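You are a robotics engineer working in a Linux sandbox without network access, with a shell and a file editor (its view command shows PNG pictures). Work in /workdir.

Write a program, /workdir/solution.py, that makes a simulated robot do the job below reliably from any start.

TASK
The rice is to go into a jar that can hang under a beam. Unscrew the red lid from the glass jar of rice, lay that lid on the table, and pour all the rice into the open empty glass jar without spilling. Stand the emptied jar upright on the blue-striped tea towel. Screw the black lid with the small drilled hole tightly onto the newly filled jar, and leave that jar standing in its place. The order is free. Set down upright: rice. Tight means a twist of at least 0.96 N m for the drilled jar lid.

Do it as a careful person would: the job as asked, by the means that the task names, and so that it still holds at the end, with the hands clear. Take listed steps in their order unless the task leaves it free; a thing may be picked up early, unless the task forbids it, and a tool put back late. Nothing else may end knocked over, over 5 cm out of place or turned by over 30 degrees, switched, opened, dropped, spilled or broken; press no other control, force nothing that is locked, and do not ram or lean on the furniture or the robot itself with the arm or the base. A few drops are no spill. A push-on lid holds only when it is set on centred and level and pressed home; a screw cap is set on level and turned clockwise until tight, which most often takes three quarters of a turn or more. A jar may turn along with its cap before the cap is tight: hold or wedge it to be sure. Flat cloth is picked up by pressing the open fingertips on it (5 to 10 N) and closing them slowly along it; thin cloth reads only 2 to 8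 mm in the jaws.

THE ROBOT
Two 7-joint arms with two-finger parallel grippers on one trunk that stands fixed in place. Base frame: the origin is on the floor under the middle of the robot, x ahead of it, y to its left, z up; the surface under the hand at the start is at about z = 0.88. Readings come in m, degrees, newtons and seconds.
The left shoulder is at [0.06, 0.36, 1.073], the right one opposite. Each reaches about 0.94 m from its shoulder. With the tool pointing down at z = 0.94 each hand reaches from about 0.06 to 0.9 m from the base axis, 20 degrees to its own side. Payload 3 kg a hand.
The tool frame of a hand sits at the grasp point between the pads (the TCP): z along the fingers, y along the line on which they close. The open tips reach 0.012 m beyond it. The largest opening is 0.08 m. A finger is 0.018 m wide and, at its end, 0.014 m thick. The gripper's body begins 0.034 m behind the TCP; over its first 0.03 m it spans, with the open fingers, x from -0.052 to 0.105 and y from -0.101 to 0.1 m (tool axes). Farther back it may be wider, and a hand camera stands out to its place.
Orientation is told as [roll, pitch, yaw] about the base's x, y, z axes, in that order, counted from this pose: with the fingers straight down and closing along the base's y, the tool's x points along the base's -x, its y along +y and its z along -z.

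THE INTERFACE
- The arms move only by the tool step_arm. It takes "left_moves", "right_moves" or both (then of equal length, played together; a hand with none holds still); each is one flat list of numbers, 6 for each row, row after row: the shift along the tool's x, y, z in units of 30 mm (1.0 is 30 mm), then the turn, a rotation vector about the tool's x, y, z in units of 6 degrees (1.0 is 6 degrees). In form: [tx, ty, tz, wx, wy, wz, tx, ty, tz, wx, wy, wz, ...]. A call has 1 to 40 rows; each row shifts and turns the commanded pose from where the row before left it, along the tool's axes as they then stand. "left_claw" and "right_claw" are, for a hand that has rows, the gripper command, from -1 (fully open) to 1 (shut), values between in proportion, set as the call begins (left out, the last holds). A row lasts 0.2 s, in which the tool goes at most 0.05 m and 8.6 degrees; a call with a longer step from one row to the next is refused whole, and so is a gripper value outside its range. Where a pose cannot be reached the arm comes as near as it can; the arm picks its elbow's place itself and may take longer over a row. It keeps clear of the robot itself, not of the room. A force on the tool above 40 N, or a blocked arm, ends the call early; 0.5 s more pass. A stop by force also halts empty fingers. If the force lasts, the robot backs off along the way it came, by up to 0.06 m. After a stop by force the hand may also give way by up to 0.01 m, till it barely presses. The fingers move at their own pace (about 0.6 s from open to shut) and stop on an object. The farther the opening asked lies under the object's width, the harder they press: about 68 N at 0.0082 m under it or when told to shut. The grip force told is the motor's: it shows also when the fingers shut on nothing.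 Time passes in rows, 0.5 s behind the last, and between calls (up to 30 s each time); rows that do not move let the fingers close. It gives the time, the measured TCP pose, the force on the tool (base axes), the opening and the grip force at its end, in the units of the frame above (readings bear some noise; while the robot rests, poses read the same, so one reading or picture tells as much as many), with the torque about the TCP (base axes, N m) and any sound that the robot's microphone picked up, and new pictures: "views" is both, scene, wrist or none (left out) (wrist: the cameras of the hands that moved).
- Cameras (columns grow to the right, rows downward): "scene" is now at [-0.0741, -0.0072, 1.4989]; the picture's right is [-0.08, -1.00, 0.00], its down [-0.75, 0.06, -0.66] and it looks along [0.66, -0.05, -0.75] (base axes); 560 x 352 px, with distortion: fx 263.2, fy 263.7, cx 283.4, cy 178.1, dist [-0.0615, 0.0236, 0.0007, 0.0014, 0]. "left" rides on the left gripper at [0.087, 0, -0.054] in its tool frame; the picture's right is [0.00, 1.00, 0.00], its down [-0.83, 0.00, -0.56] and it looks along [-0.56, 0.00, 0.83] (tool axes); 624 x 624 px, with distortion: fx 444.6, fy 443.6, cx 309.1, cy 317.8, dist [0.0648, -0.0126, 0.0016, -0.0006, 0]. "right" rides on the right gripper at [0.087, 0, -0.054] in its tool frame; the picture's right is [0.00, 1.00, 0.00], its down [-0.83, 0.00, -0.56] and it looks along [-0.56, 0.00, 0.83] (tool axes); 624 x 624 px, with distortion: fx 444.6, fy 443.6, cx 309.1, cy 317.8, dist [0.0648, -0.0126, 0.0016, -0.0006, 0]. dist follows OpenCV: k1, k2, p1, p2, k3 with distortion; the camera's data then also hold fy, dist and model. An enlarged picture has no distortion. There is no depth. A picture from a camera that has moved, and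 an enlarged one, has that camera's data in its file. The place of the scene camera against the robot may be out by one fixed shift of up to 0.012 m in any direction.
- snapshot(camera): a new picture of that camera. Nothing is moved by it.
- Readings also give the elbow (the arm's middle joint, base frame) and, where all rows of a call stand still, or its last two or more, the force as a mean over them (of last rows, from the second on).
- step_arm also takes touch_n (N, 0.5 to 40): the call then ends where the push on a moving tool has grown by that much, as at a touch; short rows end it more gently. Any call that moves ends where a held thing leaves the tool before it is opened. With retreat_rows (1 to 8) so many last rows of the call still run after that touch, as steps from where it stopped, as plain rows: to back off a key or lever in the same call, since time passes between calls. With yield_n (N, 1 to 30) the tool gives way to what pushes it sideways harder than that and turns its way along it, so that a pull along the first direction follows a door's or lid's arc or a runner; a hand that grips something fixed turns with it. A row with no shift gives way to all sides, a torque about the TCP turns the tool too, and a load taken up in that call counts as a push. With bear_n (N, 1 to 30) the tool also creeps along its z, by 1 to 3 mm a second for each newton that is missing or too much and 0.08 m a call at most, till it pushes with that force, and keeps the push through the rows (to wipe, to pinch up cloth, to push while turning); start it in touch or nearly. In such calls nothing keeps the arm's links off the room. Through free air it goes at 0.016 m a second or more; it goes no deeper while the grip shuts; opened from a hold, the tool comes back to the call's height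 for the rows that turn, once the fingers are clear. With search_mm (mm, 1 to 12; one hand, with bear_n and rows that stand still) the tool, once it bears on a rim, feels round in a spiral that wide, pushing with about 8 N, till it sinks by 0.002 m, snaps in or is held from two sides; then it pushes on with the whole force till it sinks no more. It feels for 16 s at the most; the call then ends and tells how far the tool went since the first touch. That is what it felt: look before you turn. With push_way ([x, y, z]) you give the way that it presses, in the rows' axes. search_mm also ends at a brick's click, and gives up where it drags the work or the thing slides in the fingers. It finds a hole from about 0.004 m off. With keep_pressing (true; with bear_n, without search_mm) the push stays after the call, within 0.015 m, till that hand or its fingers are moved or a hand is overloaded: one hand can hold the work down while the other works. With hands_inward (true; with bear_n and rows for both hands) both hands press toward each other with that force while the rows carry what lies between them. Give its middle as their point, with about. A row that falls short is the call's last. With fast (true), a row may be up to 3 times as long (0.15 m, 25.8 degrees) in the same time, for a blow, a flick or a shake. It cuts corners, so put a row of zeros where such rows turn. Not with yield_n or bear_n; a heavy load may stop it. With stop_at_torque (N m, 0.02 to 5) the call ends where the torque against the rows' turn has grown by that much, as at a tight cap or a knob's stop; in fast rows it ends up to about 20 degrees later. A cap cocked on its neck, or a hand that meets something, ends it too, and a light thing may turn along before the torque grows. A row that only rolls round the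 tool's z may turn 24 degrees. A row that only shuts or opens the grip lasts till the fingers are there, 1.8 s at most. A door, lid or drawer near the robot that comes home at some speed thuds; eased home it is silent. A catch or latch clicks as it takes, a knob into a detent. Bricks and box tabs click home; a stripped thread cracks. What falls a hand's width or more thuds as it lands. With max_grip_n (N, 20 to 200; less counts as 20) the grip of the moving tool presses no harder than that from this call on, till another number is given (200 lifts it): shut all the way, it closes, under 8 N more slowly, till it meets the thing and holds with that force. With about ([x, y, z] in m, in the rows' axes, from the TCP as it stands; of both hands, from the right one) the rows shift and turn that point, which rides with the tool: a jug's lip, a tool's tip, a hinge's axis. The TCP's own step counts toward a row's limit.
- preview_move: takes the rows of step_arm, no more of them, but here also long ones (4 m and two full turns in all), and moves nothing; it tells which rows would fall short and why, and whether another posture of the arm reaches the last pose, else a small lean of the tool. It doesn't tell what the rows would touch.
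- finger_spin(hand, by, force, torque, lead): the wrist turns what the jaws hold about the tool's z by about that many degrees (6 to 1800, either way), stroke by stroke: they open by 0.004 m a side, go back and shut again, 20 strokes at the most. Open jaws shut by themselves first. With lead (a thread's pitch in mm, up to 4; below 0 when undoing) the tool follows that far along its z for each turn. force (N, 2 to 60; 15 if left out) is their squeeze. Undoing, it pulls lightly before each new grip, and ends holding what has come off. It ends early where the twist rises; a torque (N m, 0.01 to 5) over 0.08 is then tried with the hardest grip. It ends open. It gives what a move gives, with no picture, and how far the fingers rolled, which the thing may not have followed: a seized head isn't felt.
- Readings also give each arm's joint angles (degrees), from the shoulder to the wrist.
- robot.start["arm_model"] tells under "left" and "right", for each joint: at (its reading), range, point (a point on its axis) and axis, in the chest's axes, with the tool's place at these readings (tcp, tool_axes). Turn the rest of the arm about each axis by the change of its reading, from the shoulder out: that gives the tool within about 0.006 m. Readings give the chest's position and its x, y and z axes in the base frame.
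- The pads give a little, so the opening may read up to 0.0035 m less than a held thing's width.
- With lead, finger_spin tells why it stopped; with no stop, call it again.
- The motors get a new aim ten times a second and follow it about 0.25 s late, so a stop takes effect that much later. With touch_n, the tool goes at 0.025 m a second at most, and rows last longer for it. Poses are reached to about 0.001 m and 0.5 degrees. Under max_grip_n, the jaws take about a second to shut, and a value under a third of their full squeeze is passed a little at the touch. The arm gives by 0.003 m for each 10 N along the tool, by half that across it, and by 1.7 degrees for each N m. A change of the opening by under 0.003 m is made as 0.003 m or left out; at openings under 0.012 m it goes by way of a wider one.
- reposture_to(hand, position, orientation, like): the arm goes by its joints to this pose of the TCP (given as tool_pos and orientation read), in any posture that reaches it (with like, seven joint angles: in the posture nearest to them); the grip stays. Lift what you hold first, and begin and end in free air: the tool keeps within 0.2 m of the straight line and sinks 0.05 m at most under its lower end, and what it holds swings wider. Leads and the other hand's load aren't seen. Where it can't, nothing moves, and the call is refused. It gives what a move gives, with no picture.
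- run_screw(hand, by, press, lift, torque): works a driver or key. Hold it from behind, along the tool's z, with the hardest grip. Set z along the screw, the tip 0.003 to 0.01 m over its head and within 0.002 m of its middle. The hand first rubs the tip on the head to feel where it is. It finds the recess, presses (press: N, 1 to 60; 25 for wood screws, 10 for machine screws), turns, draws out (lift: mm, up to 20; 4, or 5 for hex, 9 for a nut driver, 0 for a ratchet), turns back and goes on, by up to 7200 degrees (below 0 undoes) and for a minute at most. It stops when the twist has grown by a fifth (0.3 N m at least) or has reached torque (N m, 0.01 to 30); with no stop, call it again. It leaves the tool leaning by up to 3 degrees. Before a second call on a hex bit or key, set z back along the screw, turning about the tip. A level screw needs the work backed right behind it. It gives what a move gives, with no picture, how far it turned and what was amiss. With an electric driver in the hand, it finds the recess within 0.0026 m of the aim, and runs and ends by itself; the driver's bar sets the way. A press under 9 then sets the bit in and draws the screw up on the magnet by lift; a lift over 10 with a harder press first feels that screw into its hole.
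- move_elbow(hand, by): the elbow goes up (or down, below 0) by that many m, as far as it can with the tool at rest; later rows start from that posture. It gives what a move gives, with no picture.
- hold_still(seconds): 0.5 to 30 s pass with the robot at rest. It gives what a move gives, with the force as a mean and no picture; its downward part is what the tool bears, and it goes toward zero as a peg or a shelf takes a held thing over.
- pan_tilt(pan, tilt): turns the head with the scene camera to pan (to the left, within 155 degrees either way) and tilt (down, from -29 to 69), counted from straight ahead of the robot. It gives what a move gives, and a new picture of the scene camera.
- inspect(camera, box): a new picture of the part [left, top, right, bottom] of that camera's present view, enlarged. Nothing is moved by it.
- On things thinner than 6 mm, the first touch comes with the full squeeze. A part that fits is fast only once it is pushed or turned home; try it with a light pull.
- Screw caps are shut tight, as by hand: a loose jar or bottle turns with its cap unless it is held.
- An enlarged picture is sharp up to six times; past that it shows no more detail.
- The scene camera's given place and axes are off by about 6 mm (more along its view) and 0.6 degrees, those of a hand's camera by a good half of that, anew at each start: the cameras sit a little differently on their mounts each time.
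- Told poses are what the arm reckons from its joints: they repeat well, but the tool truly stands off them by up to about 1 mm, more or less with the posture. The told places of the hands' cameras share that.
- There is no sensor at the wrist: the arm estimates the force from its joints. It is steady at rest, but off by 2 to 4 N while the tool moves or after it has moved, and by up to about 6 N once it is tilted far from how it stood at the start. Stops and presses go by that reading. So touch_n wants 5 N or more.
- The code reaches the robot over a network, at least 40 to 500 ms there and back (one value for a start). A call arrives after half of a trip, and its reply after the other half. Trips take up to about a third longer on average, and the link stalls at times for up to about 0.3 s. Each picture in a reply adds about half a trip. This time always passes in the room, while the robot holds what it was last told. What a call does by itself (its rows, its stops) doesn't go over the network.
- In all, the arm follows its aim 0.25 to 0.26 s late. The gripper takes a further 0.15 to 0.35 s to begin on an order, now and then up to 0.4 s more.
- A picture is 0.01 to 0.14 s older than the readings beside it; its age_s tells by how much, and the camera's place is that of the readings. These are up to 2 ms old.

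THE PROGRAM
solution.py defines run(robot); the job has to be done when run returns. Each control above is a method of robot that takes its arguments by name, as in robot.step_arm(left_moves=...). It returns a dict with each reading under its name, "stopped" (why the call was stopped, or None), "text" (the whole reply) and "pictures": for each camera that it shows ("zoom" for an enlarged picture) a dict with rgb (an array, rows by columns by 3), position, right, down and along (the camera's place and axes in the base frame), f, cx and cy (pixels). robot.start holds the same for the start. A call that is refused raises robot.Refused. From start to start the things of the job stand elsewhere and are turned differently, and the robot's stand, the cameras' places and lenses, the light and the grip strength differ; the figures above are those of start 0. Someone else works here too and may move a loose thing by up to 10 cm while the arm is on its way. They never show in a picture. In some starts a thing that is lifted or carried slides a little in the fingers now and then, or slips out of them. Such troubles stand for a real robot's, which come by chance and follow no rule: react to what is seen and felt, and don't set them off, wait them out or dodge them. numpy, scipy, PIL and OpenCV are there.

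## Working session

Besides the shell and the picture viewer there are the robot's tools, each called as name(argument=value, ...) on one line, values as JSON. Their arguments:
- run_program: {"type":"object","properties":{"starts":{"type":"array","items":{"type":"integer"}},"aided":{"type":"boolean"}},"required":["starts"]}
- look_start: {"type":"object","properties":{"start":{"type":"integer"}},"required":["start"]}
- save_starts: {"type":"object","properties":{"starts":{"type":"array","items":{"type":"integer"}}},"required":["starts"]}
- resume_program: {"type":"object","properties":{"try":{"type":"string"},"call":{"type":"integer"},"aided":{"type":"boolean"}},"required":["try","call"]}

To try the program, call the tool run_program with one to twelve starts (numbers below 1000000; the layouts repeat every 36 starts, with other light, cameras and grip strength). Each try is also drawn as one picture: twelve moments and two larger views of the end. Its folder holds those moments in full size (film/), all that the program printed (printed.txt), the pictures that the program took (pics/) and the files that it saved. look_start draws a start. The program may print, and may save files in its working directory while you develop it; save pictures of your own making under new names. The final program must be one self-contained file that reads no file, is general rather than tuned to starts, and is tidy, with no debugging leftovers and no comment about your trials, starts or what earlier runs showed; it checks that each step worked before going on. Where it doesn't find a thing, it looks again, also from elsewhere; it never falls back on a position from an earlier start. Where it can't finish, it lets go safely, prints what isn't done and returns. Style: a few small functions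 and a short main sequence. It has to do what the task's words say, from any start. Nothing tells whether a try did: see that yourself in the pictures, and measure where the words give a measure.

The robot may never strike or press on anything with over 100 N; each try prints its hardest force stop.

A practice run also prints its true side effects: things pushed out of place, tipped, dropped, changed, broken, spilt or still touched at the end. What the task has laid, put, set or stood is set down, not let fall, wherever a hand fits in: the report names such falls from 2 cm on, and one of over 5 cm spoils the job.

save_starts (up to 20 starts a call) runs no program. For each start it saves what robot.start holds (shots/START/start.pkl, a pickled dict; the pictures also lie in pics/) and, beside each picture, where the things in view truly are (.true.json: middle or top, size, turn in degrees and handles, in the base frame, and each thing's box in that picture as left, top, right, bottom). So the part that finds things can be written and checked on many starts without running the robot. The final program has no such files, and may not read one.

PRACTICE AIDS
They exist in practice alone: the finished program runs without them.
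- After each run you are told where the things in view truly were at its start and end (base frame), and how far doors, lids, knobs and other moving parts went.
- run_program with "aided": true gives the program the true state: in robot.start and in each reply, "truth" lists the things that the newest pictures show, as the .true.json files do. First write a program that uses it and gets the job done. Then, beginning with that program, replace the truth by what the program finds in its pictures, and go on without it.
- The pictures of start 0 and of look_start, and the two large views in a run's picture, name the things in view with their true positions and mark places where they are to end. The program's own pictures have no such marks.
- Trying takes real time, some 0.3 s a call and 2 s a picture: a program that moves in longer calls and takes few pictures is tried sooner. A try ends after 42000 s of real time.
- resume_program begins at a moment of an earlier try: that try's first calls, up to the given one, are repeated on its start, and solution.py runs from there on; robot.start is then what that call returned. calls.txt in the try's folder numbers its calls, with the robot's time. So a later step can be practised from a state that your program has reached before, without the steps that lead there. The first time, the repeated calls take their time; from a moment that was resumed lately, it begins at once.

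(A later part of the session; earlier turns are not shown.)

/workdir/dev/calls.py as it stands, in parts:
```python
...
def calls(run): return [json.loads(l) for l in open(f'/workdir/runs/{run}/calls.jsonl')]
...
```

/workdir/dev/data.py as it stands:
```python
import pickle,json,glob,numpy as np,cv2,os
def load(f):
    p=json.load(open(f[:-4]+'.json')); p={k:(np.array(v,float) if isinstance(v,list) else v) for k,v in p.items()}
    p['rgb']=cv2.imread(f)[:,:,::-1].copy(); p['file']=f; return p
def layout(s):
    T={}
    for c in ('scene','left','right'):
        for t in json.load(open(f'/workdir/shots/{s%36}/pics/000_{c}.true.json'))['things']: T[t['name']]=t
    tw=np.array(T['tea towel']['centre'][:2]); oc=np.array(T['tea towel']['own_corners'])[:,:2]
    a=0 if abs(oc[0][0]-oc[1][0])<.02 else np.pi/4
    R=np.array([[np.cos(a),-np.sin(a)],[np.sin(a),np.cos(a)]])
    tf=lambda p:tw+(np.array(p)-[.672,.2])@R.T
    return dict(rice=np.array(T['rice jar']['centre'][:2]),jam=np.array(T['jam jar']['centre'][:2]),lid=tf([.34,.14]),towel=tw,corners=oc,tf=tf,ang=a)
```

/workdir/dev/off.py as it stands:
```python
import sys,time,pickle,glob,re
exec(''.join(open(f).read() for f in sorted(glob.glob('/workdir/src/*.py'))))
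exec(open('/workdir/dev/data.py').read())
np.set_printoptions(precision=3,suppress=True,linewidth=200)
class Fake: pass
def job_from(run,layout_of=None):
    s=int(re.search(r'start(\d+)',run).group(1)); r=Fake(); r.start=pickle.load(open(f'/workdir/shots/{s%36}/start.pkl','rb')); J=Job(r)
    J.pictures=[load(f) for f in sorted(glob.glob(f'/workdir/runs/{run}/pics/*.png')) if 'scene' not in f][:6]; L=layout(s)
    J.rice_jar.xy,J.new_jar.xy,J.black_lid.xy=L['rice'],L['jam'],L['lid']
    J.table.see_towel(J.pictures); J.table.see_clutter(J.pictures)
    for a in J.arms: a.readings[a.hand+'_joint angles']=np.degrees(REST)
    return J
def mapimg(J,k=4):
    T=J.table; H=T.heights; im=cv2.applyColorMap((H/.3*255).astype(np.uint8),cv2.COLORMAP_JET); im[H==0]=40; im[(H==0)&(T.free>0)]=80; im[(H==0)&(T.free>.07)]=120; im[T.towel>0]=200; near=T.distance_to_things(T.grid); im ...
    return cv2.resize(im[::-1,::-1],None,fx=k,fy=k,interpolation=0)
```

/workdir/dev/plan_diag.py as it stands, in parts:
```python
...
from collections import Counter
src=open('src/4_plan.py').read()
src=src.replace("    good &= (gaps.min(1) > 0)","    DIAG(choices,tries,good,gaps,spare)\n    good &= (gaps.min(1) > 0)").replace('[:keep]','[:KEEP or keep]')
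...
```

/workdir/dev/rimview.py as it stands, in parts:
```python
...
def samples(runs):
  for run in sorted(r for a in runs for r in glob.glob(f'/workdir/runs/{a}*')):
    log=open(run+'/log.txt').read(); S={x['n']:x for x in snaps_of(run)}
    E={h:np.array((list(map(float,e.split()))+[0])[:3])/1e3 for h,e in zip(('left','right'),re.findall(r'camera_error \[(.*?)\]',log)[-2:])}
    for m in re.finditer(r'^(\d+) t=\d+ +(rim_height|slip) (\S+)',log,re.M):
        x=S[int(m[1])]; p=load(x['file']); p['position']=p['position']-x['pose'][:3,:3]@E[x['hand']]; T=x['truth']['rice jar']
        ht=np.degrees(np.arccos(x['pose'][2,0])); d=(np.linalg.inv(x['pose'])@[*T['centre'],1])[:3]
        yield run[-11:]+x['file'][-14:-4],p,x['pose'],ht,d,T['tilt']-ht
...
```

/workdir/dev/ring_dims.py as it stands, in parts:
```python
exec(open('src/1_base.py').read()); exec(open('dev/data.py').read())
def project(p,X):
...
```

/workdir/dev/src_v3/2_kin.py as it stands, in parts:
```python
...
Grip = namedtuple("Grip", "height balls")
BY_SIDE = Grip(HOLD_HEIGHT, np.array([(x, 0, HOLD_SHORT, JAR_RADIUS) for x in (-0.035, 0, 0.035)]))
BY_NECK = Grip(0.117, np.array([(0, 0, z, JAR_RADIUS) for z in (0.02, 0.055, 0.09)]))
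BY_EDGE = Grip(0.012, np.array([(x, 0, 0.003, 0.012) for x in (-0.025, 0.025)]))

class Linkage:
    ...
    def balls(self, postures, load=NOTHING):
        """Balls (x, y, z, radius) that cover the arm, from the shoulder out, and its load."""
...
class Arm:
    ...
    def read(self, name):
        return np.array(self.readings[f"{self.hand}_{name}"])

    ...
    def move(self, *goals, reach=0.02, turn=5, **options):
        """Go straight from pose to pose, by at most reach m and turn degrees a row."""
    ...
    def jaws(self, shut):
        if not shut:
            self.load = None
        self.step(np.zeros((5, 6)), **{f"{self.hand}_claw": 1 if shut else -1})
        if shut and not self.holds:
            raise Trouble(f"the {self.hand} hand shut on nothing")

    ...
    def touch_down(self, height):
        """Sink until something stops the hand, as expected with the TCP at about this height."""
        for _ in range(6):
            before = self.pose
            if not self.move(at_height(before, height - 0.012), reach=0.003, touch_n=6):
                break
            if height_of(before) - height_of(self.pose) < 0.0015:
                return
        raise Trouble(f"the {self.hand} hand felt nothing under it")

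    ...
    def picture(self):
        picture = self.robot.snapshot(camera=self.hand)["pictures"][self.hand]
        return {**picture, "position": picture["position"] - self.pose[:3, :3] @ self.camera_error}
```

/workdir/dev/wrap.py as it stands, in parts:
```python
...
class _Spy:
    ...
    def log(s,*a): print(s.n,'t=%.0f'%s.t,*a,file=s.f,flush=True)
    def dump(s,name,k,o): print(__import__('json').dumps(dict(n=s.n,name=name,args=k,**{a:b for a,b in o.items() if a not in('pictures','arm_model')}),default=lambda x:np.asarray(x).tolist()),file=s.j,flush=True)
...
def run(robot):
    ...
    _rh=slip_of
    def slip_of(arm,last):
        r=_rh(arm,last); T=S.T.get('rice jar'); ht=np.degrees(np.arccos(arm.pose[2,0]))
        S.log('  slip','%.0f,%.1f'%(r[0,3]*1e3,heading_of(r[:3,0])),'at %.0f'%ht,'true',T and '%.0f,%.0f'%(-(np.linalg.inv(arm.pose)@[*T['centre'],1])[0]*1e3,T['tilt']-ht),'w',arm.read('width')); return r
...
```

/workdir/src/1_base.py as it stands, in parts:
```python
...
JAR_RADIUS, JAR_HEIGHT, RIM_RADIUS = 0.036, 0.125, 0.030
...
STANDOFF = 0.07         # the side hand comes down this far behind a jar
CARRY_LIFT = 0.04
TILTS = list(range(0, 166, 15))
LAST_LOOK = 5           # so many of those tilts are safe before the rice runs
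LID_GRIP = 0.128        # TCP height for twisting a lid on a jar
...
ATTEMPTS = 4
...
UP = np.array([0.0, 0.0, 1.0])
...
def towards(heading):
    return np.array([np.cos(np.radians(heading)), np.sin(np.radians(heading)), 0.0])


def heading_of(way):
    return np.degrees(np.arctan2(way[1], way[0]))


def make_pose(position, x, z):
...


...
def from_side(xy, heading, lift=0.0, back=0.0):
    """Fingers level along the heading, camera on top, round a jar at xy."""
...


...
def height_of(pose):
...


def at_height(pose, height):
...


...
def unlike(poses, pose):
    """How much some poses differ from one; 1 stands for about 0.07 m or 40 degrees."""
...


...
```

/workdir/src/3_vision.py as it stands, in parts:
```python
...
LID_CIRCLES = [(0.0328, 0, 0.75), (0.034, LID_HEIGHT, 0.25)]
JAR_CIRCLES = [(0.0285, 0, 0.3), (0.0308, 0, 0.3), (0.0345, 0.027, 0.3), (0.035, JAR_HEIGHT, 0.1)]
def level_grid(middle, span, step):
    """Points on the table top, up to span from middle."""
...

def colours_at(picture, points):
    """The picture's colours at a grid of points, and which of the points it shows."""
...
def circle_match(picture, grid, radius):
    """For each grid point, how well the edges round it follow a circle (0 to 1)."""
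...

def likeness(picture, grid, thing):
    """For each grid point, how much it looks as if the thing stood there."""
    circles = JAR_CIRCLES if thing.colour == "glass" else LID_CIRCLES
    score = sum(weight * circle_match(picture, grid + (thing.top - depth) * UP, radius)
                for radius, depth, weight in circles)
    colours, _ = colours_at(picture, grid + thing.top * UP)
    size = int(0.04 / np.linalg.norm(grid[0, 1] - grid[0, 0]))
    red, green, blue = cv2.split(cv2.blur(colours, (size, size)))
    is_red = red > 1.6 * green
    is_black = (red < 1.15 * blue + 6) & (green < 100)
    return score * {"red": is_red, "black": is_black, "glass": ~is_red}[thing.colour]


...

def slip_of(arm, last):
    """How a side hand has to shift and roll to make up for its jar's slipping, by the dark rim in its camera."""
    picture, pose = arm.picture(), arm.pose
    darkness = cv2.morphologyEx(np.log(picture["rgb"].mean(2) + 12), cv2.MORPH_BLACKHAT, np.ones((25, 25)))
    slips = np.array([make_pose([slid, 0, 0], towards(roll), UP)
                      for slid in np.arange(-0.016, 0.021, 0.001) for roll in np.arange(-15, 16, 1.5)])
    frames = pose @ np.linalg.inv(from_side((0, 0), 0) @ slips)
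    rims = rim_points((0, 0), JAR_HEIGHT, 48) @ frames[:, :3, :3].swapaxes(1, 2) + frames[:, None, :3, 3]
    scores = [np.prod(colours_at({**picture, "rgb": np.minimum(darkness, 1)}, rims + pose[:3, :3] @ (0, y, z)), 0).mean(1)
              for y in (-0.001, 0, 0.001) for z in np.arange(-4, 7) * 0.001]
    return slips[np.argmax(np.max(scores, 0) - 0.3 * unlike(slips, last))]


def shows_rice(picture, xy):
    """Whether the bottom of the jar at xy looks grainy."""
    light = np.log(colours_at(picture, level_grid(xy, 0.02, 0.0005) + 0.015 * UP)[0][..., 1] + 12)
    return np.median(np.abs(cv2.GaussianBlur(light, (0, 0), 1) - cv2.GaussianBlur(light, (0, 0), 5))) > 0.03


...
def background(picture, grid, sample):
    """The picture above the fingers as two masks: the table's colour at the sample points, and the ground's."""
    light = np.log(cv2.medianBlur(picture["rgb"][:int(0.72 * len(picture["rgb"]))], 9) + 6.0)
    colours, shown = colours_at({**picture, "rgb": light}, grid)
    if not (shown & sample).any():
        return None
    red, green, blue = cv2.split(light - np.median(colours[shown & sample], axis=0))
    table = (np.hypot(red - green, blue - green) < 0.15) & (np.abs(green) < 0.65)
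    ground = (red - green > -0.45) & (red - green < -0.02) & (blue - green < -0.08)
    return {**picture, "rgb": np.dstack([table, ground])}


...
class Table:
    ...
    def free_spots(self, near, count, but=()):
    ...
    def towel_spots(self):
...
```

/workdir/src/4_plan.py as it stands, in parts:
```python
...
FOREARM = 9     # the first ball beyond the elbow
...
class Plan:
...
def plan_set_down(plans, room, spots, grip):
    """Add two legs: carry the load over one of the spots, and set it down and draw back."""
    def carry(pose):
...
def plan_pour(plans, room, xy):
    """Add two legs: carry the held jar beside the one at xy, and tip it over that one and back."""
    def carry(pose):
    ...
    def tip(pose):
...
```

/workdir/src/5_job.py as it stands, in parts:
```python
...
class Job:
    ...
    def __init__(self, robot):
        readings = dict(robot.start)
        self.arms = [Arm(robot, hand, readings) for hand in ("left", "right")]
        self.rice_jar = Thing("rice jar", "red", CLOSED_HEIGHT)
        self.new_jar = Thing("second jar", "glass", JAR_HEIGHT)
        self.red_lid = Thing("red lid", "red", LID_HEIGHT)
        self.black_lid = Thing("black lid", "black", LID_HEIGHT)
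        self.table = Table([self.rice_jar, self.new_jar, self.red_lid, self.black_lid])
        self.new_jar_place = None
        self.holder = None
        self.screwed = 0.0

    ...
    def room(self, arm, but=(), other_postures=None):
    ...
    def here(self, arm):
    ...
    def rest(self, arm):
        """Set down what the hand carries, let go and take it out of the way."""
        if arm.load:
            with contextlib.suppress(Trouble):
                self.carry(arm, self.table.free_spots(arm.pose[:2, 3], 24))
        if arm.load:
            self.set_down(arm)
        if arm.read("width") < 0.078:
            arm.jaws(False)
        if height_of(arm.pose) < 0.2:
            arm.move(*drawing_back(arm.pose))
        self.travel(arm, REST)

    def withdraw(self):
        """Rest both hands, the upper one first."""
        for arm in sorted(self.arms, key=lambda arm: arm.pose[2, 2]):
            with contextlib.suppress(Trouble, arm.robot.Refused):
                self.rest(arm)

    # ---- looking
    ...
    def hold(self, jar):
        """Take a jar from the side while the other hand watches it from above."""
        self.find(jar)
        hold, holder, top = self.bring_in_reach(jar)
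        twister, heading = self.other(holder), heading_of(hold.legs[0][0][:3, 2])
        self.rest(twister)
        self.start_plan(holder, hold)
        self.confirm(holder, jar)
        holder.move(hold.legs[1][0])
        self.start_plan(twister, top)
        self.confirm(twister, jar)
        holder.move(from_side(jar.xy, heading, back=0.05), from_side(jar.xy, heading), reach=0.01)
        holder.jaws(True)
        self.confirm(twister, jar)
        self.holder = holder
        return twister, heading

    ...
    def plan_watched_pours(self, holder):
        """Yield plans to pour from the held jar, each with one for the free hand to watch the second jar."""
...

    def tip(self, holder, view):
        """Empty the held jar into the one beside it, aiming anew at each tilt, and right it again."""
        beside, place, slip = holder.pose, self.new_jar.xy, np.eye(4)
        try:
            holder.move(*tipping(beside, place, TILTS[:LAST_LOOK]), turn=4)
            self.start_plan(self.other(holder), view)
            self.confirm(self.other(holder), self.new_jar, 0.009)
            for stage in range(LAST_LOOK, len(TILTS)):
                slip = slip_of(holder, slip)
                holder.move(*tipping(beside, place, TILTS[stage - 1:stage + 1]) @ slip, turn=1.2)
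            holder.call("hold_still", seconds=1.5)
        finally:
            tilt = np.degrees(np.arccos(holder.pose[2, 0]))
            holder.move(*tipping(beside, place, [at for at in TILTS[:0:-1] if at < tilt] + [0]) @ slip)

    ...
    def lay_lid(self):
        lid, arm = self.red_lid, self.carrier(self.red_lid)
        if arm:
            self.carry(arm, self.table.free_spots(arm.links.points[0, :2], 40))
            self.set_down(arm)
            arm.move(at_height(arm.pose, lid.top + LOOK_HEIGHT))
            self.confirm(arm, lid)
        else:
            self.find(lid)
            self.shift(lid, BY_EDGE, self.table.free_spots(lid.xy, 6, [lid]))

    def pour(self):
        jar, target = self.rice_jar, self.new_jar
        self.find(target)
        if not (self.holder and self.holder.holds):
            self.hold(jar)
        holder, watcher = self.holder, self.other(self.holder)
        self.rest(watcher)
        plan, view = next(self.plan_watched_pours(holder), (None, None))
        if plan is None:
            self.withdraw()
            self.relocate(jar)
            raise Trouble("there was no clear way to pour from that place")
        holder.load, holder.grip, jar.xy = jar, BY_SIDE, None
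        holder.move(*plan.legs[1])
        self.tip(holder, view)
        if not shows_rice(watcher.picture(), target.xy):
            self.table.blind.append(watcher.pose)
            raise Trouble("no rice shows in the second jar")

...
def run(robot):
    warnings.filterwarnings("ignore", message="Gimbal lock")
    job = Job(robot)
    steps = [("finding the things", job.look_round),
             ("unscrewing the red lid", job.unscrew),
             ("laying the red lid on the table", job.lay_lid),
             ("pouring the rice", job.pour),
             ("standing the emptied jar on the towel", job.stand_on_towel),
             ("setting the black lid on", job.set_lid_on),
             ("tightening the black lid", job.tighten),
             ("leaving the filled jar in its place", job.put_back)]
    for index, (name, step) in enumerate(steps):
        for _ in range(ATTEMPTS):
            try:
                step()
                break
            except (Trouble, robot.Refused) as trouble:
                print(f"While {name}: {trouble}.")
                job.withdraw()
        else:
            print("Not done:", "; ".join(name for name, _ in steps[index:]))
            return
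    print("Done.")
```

View /workdir/dev/v.png

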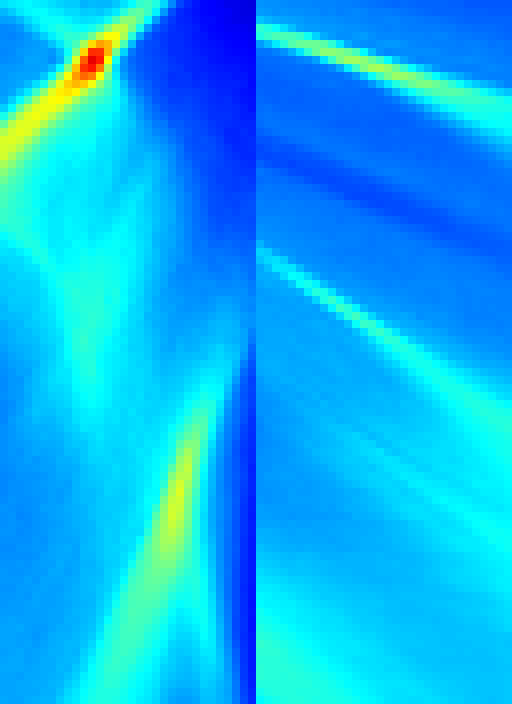

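```bash
cd /workdir; cat > dev/inhand.py <<'E'
exec(open('/workdir/dev/off.py').read())
from itertools import product
SM=pickle.load(open('dev/samples.pkl','rb'))
rolls,slids=np.arange(-15,16,3.),np.arange(-.016,.021,.002)
def maps(picture,pose):
    picture={**picture,'rgb':picture['rgb'].astype(np.float32)}
    dark=np.minimum(cv2.morphologyEx(np.log(picture['rgb'].mean(2)+12),cv2.MORPH_BLACKHAT,np.ones((25,25))),1)
    step=.001; grid=level_grid((0,0),0.046,step); mid=(np.abs(grid[...,:2]-(.001,0))<(.0075,.0025)).all(2); out=[]
    def ring(r):
        n=int(r/step)+3; a,b=np.mgrid[-n:n+1,-n:n+1]; band=np.exp(-.5*((np.hypot(a,b)-r/step)/.6)**2); return band/band.sum()
    for roll in rolls:
        for slid in slids:
            U=from_side((0,0),0)@make_pose([slid,0,0],towards(roll),UP)@np.linalg.inv(pose)
            view={**picture,'position':(U@[*picture['position'],1])[:3],**{a:U[:3,:3]@picture[a] for a in('right','down','along')}}
            g0,g1=grid+JAR_HEIGHT*UP,grid+(JAR_HEIGHT-.027)*UP
            D=lambda g,r:cv2.filter2D(np.prod(colours_at({**view,'rgb':dark},g),0),-1,ring(r))[mid]
            out.append([circle_match(view,g0,.0285)[mid],circle_match(view,g0,.0308)[mid],circle_match(view,g1,.0348)[mid],D(g0,.0296),D(g1,.035)])
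    return np.array(out)
part=int(sys.argv[1]); pickle.dump([maps(s[1],s[2]) for s in SM[part::2]],open(f'dev/maps{part}.pkl','wb'))
E
export OMP_NUM_THREADS=1; time (python3 dev/inhand.py 0 & python3 dev/inhand.py 1; wait)
cat > dev/inhand2.py <<'E'
exec(open('/workdir/dev/off.py').read())
from itertools import product
SM=pickle.load(open('dev/samples.pkl','rb')); SM=SM[::2]+SM[1::2]; M=pickle.load(open('dev/maps0.pkl','rb'))+pickle.load(open('dev/maps1.pkl','rb'))
P=np.array(list(product(np.arange(-15,16,3.),np.arange(-.016,.021,.002)*1e3)))
for w in([.5,.5,0,0,0],[.33,.33,.33,0,0],[0,0,0,1,0],[0,0,0,.5,.5],[.25,.25,0,.5,0],[.2,.2,.2,.2,.2],[.25,.25,.5,0,0]):
    mg=[]
    for s,m in zip(SM,M):
        sc=np.tensordot(m,w,(1,0)).max(1); dr=abs(P[:,0]+s[5]); ds=abs(P[:,1]+s[4][0]*1e3+1); near=(dr<4)&(ds<3.5); far=(dr>7)|(ds>6); mg.append(sc[near].max()-sc[far].max())
    mg=np.array(mg); i=np.argsort(mg)[:3]; print(w,np.sort(mg)[:8],'median %.2f'%np.median(mg),[SM[k][0][4:] for k in i])
E
python3 dev/inhand2.py
```

```text
[0.5, 0.5, 0, 0, 0] [-0.028  0.005  0.029  0.03   0.047  0.049  0.057  0.064] median 0.14 ['start62s/151_left', 'start76s/163_left', 'start72s/210_left']
[0.33, 0.33, 0.33, 0, 0] [0.026 0.034 0.041 0.044 0.046 0.055 0.062 0.073] median 0.15 ['start73s/193_left', 'start62s/151_left', 'start73s/190_left']
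[0, 0, 0, 1, 0] [-0.117 -0.105 -0.052 -0.048 -0.046 -0.037 -0.027 -0.014] median 0.12 ['start73s/190_left', 'start73s/193_left', 'start65s/263_left']
[0, 0, 0, 0.5, 0.5] [-0.     0.019  0.021  0.029  0.03   0.037  0.04   0.046] median 0.11 ['start65s/263_left', 'start42s/169_left', 'start73s/193_left']
[0.25, 0.25, 0, 0.5, 0] [-0.013 -0.005  0.02   0.049  0.082  0.086  0.09   0.095] median 0.15 ['start73s/190_left', 'start76s/163_left', 'start73s/193_left']
[0.2, 0.2, 0.2, 0.2, 0.2] [0.035 0.036 0.055 0.056 0.06  0.06  0.072 0.082] median 0.15 ['start73s/193_left', 'start73s/190_left', 'start73s/197_left']
[0.25, 0.25, 0.5, 0, 0] [-0.004  0.031  0.049  0.055  0.067  0.067  0.075  0.077] median 0.14 ['start73s/193_left', 'start73s/190_left', 'start73s/197_left']
real	1m39.767s
user	3m12.283s
sys	0m0.156s
```

```bash
cd /workdir; sed -n 18,42p runs/032_start65/log.txt | cut -c1-170; cat > dev/t65.py <<'E'
exec(open('/workdir/dev/off.py').read())
J=job_from('032_start65'); C={c['n']:c for c in map(json.loads,open('runs/032_start65/calls.jsonl')) if 'left_tool_pos' in c}
J.arms[0].readings.update(C[int(sys.argv[1])]); J.rice_jar.colour='glass'; J.rice_jar.top=JAR_HEIGHT; h=J.arms[1]; print(np.degrees(h.posture))
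for lid in(None,np.array(eval(sys.argv[2]))):
    J.red_lid.xy=lid; room=J.room(h,[J.rice_jar]); a=plan_pour(J.here(h),room,J.new_jar.xy); b=plan_set_down(a,room,J.table.towel_spots(),BY_SIDE); print(lid,len(a),len(b),[round(p.cost,1) for p in a[:4]],[round(p.cost,1) for p in b[:4]],next(J.plan_watched_pours(h),None) is not None)
cv2.imwrite('dev/v.png',mapimg(J,5))
E
n=$(grep -m1 " withdraw" <(sed -n '/t=.* pour/,$p' runs/032_start65/log.txt) | cut -d' ' -f1); l=$(grep -m1 "look left red lid" runs/032_start65/log.txt | sed 's/.*lid \[\([^]]*\)\] shift.*/\1/' | awk '{print "("$1","$2")"}'); echo $n $l; python3 dev/t65.py $n $l
```

```text
82 t=131   plan_hold rice jar [ 0.4632 -0.1893] 4 [('right', 75, np.float64(55.6)), ('right', 75, np.float64(56.2))] 6s
88 t=142   look right rice jar [ 0.4602 -0.1918] shift 3.9 match 0.62 err [-0.8  0.3] tool [ 0.  -0.8]
93 t=149   look left rice jar [ 0.4617 -0.1908] shift 1.8 match 0.77 err [0.7 1.3] tool [1.4 0.4]
96 t=154   look left rice jar [ 0.4627 -0.1913] shift 1.1 match 0.80 err [0.7 0.8] tool [0.9 0.5]
108 t=177    left {'touch_n': 8} [0.4626, -0.1908, 1.0104] F [-0.6, 0.9, -1.3] Tz -0.28 0.75 w 0.067 g 67.4 ft hand): the force on the tool changed by as much as was aske
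114 t=189    moved jar lid [0.464, -0.193, 1.016] tilt 0  in left [-2  0  4] in right [73  1  4]
114 t=189    left {'touch_n': 8} [0.4632, -0.1914, 1.0204] F [0.1, 0.9, 0.3] Tz -0.17 0.48 w 0.0679 g 68.3 
115 t=190 lay_lid
115 t=190 carry left 
116 t=194 set_down left
117 t=198    left {'touch_n': 6} [0.5313, -0.0409, 0.8926] F [-0.2, 1.4, 1.3] Tz 0.05 0.47 w 0.0679 g 67.8 eft hand): the force on the tool changed by as much as was aske
118 t=199    left {'touch_n': 6} [0.5311, -0.0409, 0.8925] F [-0.9, 1.3, 1.2] Tz 0.02 0.46 w 0.0679 g 67.7 ft hand): the force on the tool changed by as much as was asked
119 t=201    moved jar lid [0.531, -0.042, 0.885] tilt 0  in left [-1  0  7]
122 t=205   look left red lid [ 0.5321 -0.0409] shift 1.0 match 0.74 err [1.1 1.1] tool [0.8 1.3]
122 t=205 pour
125 t=212 withdraw
131 t=224 relocate rice jar
131 t=224   plan_hold rice jar [ 0.41 -0.1 ] 0 [] 4s
131 t=224   plan_hold rice jar [ 0.45 -0.15] 1 [('left', 0, np.float64(61.2))] 7s
131 t=224   plan_hold rice jar [ 0.39 -0.16] 1 [('left', 0, np.float64(65.4))] 6s
131 t=224   plan_hold rice jar [ 0.35 -0.1 ] 2 [('left', 0, np.float64(62.8)), ('left', 0, np.float64(62.9))] 6s
131 t=224   plan_hold rice jar [ 0.33 -0.16] 2 [('left', -30, np.float64(62.7)), ('left', -30, np.float64(62.8))] 6s
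131 t=224   plan_hold rice jar [ 0.43 -0.21] 0 [] 4s
131 t=224   plan_hold rice jar [ 0.37 -0.22] 2 [('left', -30, np.float64(64.8)), ('left', -30, np.float64(65.0))] 4s
131 t=224   plan_hold rice jar [ 0.47 -0.26] 0 [] 3s
125 (0.5321,-0.0409)
[-18.2  10.   12.9 153.4  98.5  85.4  16.6]
None 3 1 [np.float64(24.6), np.float64(26.0), np.float64(27.2)] [np.float64(42.4)] True
[ 0.532 -0.041] 3 0 [np.float64(24.7), np.float64(26.5), np.float64(27.6)] [] False
```

View /workdir/dev/v.png

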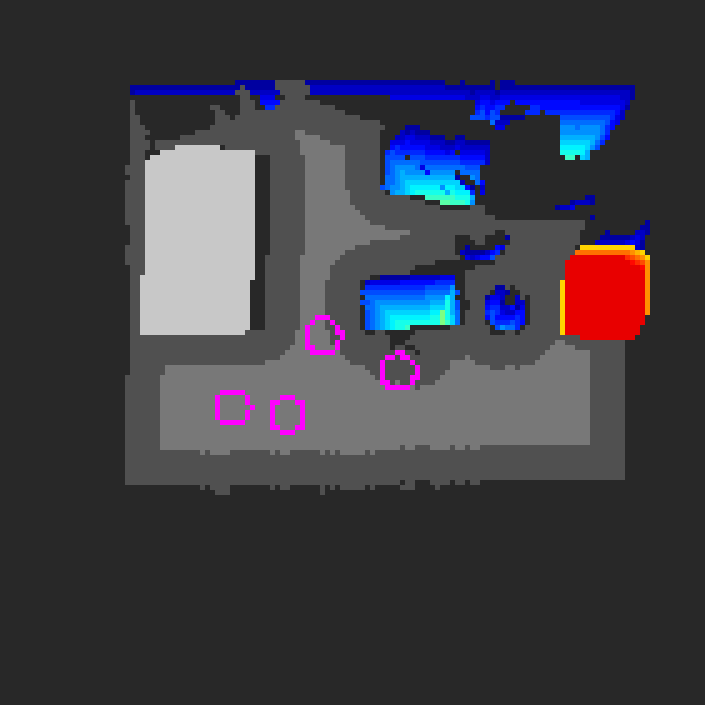

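```bash
cd /workdir; cat > dev/ed.py <<'E'
B,K,V,P,J=['/workdir/src/'+n for n in('1_base.py','2_kin.py','3_vision.py','4_plan.py','5_job.py')]
def sub(f,a,b):
    s=open(f).read(); assert s.count(a)==1,(f,a,s.count(a)); open(f,'w').write(s.replace(a,b))
def between(f,a,b,new):
    s=open(f).read(); i=s.index(a); j=s.index(b,i); open(f,'w').write(s[:i]+new+s[j:])
E
python3 - <<'E'
exec(open('/workdir/dev/ed.py').read())
between(V,'def slip_of','def shows_rice','''def slip_of(arm, last, wedged):
    """How a side hand has to shift, and roll if the jar is wedged in its jaws, to make up for the jar's slipping."""
    picture, grid = arm.picture(), level_grid((0, 0), 0.046, 0.001)
    between_pads = np.all(np.abs(grid[..., :2]) < (0.0085, 0.0025), axis=-1)

    def fit(slip):
        frame = from_side((0, 0), 0) @ slip @ np.linalg.inv(arm.pose)
        view = {**picture, **{key: frame[:3, :3] @ picture[key] for key in ("position", "right", "down", "along")}}
        view["position"] += frame[:3, 3]
        return outline_match(view, grid, JAR_CIRCLES[:3], JAR_HEIGHT)[between_pads].max() - 0.25 * unlike(slip, last)

    return max((make_pose([slid, 0, 0], towards(roll), UP) for slid in np.arange(-0.016, 0.021, 0.002)
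                for roll in (range(-15, 16, 3) if wedged else [0])), key=fit)


''')
sub(V,'''def likeness(picture, grid, thing):
    """For each grid point, how much it looks as if the thing stood there."""
    circles = JAR_CIRCLES if thing.colour == "glass" else LID_CIRCLES
    score = sum(weight * circle_match(picture, grid + (thing.top - depth) * UP, radius)
                for radius, depth, weight in circles)
''','''def outline_match(picture, grid, circles, top):
    return sum(weight * circle_match(picture, grid + (top - depth) * UP, radius) for radius, depth, weight in circles)


def likeness(picture, grid, thing):
    """For each grid point, how much it looks as if the thing stood there."""
    score = outline_match(picture, grid, JAR_CIRCLES if thing.colour == "glass" else LID_CIRCLES, thing.top)
''')
sub(K,'''        return {**picture, "position": picture["position"] - self.pose[:3, :3] @ self.camera_error}''','''        return {**picture, "rgb": picture["rgb"].astype(np.float32),
                "position": picture["position"] - self.pose[:3, :3] @ self.camera_error}''')
sub(V,'''cv2.medianBlur(picture["rgb"][:int(0.72 * len(picture["rgb"]))], 9)''','''cv2.medianBlur(picture["rgb"][:int(0.72 * len(picture["rgb"]))].astype(np.uint8), 9)''')
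sub(J,'''        beside, place, slip = holder.pose, self.new_jar.xy, np.eye(4)
''','''        beside, place, slip = holder.pose, self.new_jar.xy, np.eye(4)
''')
sub(J,'def tip(self, holder, view):','def tip(self, holder, view, width):')
sub(J,'slip = slip_of(holder, slip)','slip = slip_of(holder, slip, holder.read("width") > width + 0.001)')
sub(J,'''        holder.move(*plan.legs[1])
        self.tip(holder, view)''','''        width = holder.read("width")
        holder.move(*plan.legs[1])
        self.tip(holder, view, width)''')
sub(B,'CARRY_LIFT = 0.04\n','CARRY_LIFT = 0.04\nLOWEST = 0.014          # TCP height that keeps the fingertips just off the table\n')
sub(K,'BY_EDGE = Grip(0.012,','BY_EDGE = Grip(LOWEST,')
sub(K,'''        """Sink until something stops the hand, as expected with the TCP at about this height."""
        for _ in range(6):
            before = self.pose
            if not self.move(at_height(before, height - 0.012), reach=0.003, touch_n=6):
                break
            if height_of(before) - height_of(self.pose) < 0.0015:
                return
''','''        """Sink until something stops the hand, as expected with the TCP at about this height, or to the lowest."""
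        for _ in range(6):
            before = self.pose
            touched = self.move(at_height(before, max(height - 0.012, LOWEST)), reach=0.002, touch_n=6)
            stays = height_of(before) - height_of(self.pose) < 0.0015
            if height_of(self.pose) < LOWEST + 0.002 or touched and stays:
                return
''')
sub(J,'''        if arm.read("width") < 0.078:
            arm.jaws(False)
        if height_of(arm.pose) < 0.2:
''','''        if arm.read("width") < 0.078 or height_of(arm.pose) < 0.2:
            arm.jaws(False)
        if height_of(arm.pose) < 0.2:
''')
sub(J,'''            with contextlib.suppress(Trouble, arm.robot.Refused):
                self.rest(arm)
''','''            for _ in range(ATTEMPTS):
                with contextlib.suppress(Trouble, arm.robot.Refused):
                    self.rest(arm)
                    break
''')
sub(J,'''        self.holder = holder
''','''        self.holder, self.course = holder, holder.links.balls(np.array(hold.postures))[:, FOREARM:, :2]
''')
sub(J,'''        self.holder = None
''','''        self.holder = None      # the arm that holds a jar from the side
        self.course = None      # the places that it is to pass over
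''')
sub(J,'''            self.carry(arm, self.table.free_spots(arm.links.points[0, :2], 40))
''','''            spots = self.table.free_spots(arm.links.points[0, :2], 40)
            self.carry(arm, sorted(spots, key=lambda spot: np.linalg.norm(self.course - spot, axis=-1).min() < 0.11))
''')
sub('/workdir/dev/wrap.py','def slip_of(arm,last):\n        r=_rh(arm,last);','def slip_of(arm,last,w):\n        r=_rh(arm,last,w);')
E
dev/build.sh dev; python3 - <<'E'
exec(open('/workdir/dev/off.py').read())
for name,p,pose,ht,d,roll in pickle.load(open('dev/samples.pkl','rb')):
    a=Fake(); p['rgb']=p['rgb'].astype(np.float32); a.picture=lambda:p; a.pose=pose; t=time.time(); s=slip_of(a,np.eye(4),abs(roll)>4); print('%.0f,%.0f/%.0f,%.0f'%(s[0,3]*1e3,heading_of(s[:3,0]),-d[0]*1e3,roll),end='  ')
print(time.time()-t)
E
```

```text
1179 solution.py
0,0/-0,-0  0,0/-0,0  0,0/-1,0  12,0/11,-0  -2,0/-1,-0  -2,0/-1,0  -2,0/-2,-0  -4,0/-1,-0  0,0/-1,-0  0,0/-0,0  0,0/-1,-0  -2,0/-1,-0  -2,0/-1,0  -2,0/-1,-0  -2,0/0,1  -2,0/-0,0  -2,0/-1,0  -2,0/-1,-0  10,9/9,-11  0,0/-0,-0  0,0/-1,0  -4,0/-2,0  -4,0/-2,0  -4,0/-2,0  -4,0/-1,-0  -4,0/-2,0  -4,0/-2,-0  -4,0/-2,0  -2,0/-1,0  -2,0/-2,0  -2,0/-2,-0  -2,0/-1,0  -2,0/-2,-0  -2,0/-1,-0  -2,0/-1,0  0,0/-1,0  0,0/-1,0  0,0/-1,0  0,0/-1,0  0,0/-0,-0  0,0/-0,0  0,0/-1,0  0,0/-0,0  0,0/1,-0  0,0/-0,0  0,0/0,-0  -2,0/0,-0  0,0/-1,-0  0,0/-0,0  -2,0/-2,-0  -2,0/-1,-0  -2,0/-1,-1  -2,0/-1,-0  -2,0/-1,0  -2,0/-1,0  -2,0/-1,0  0,0/0,-1  0,0/1,0  0,0/-0,-0  0,0/0,0  0,0/1,-0  0,0/1,-0  0,0/-0,-0  0.21841883659362793
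```

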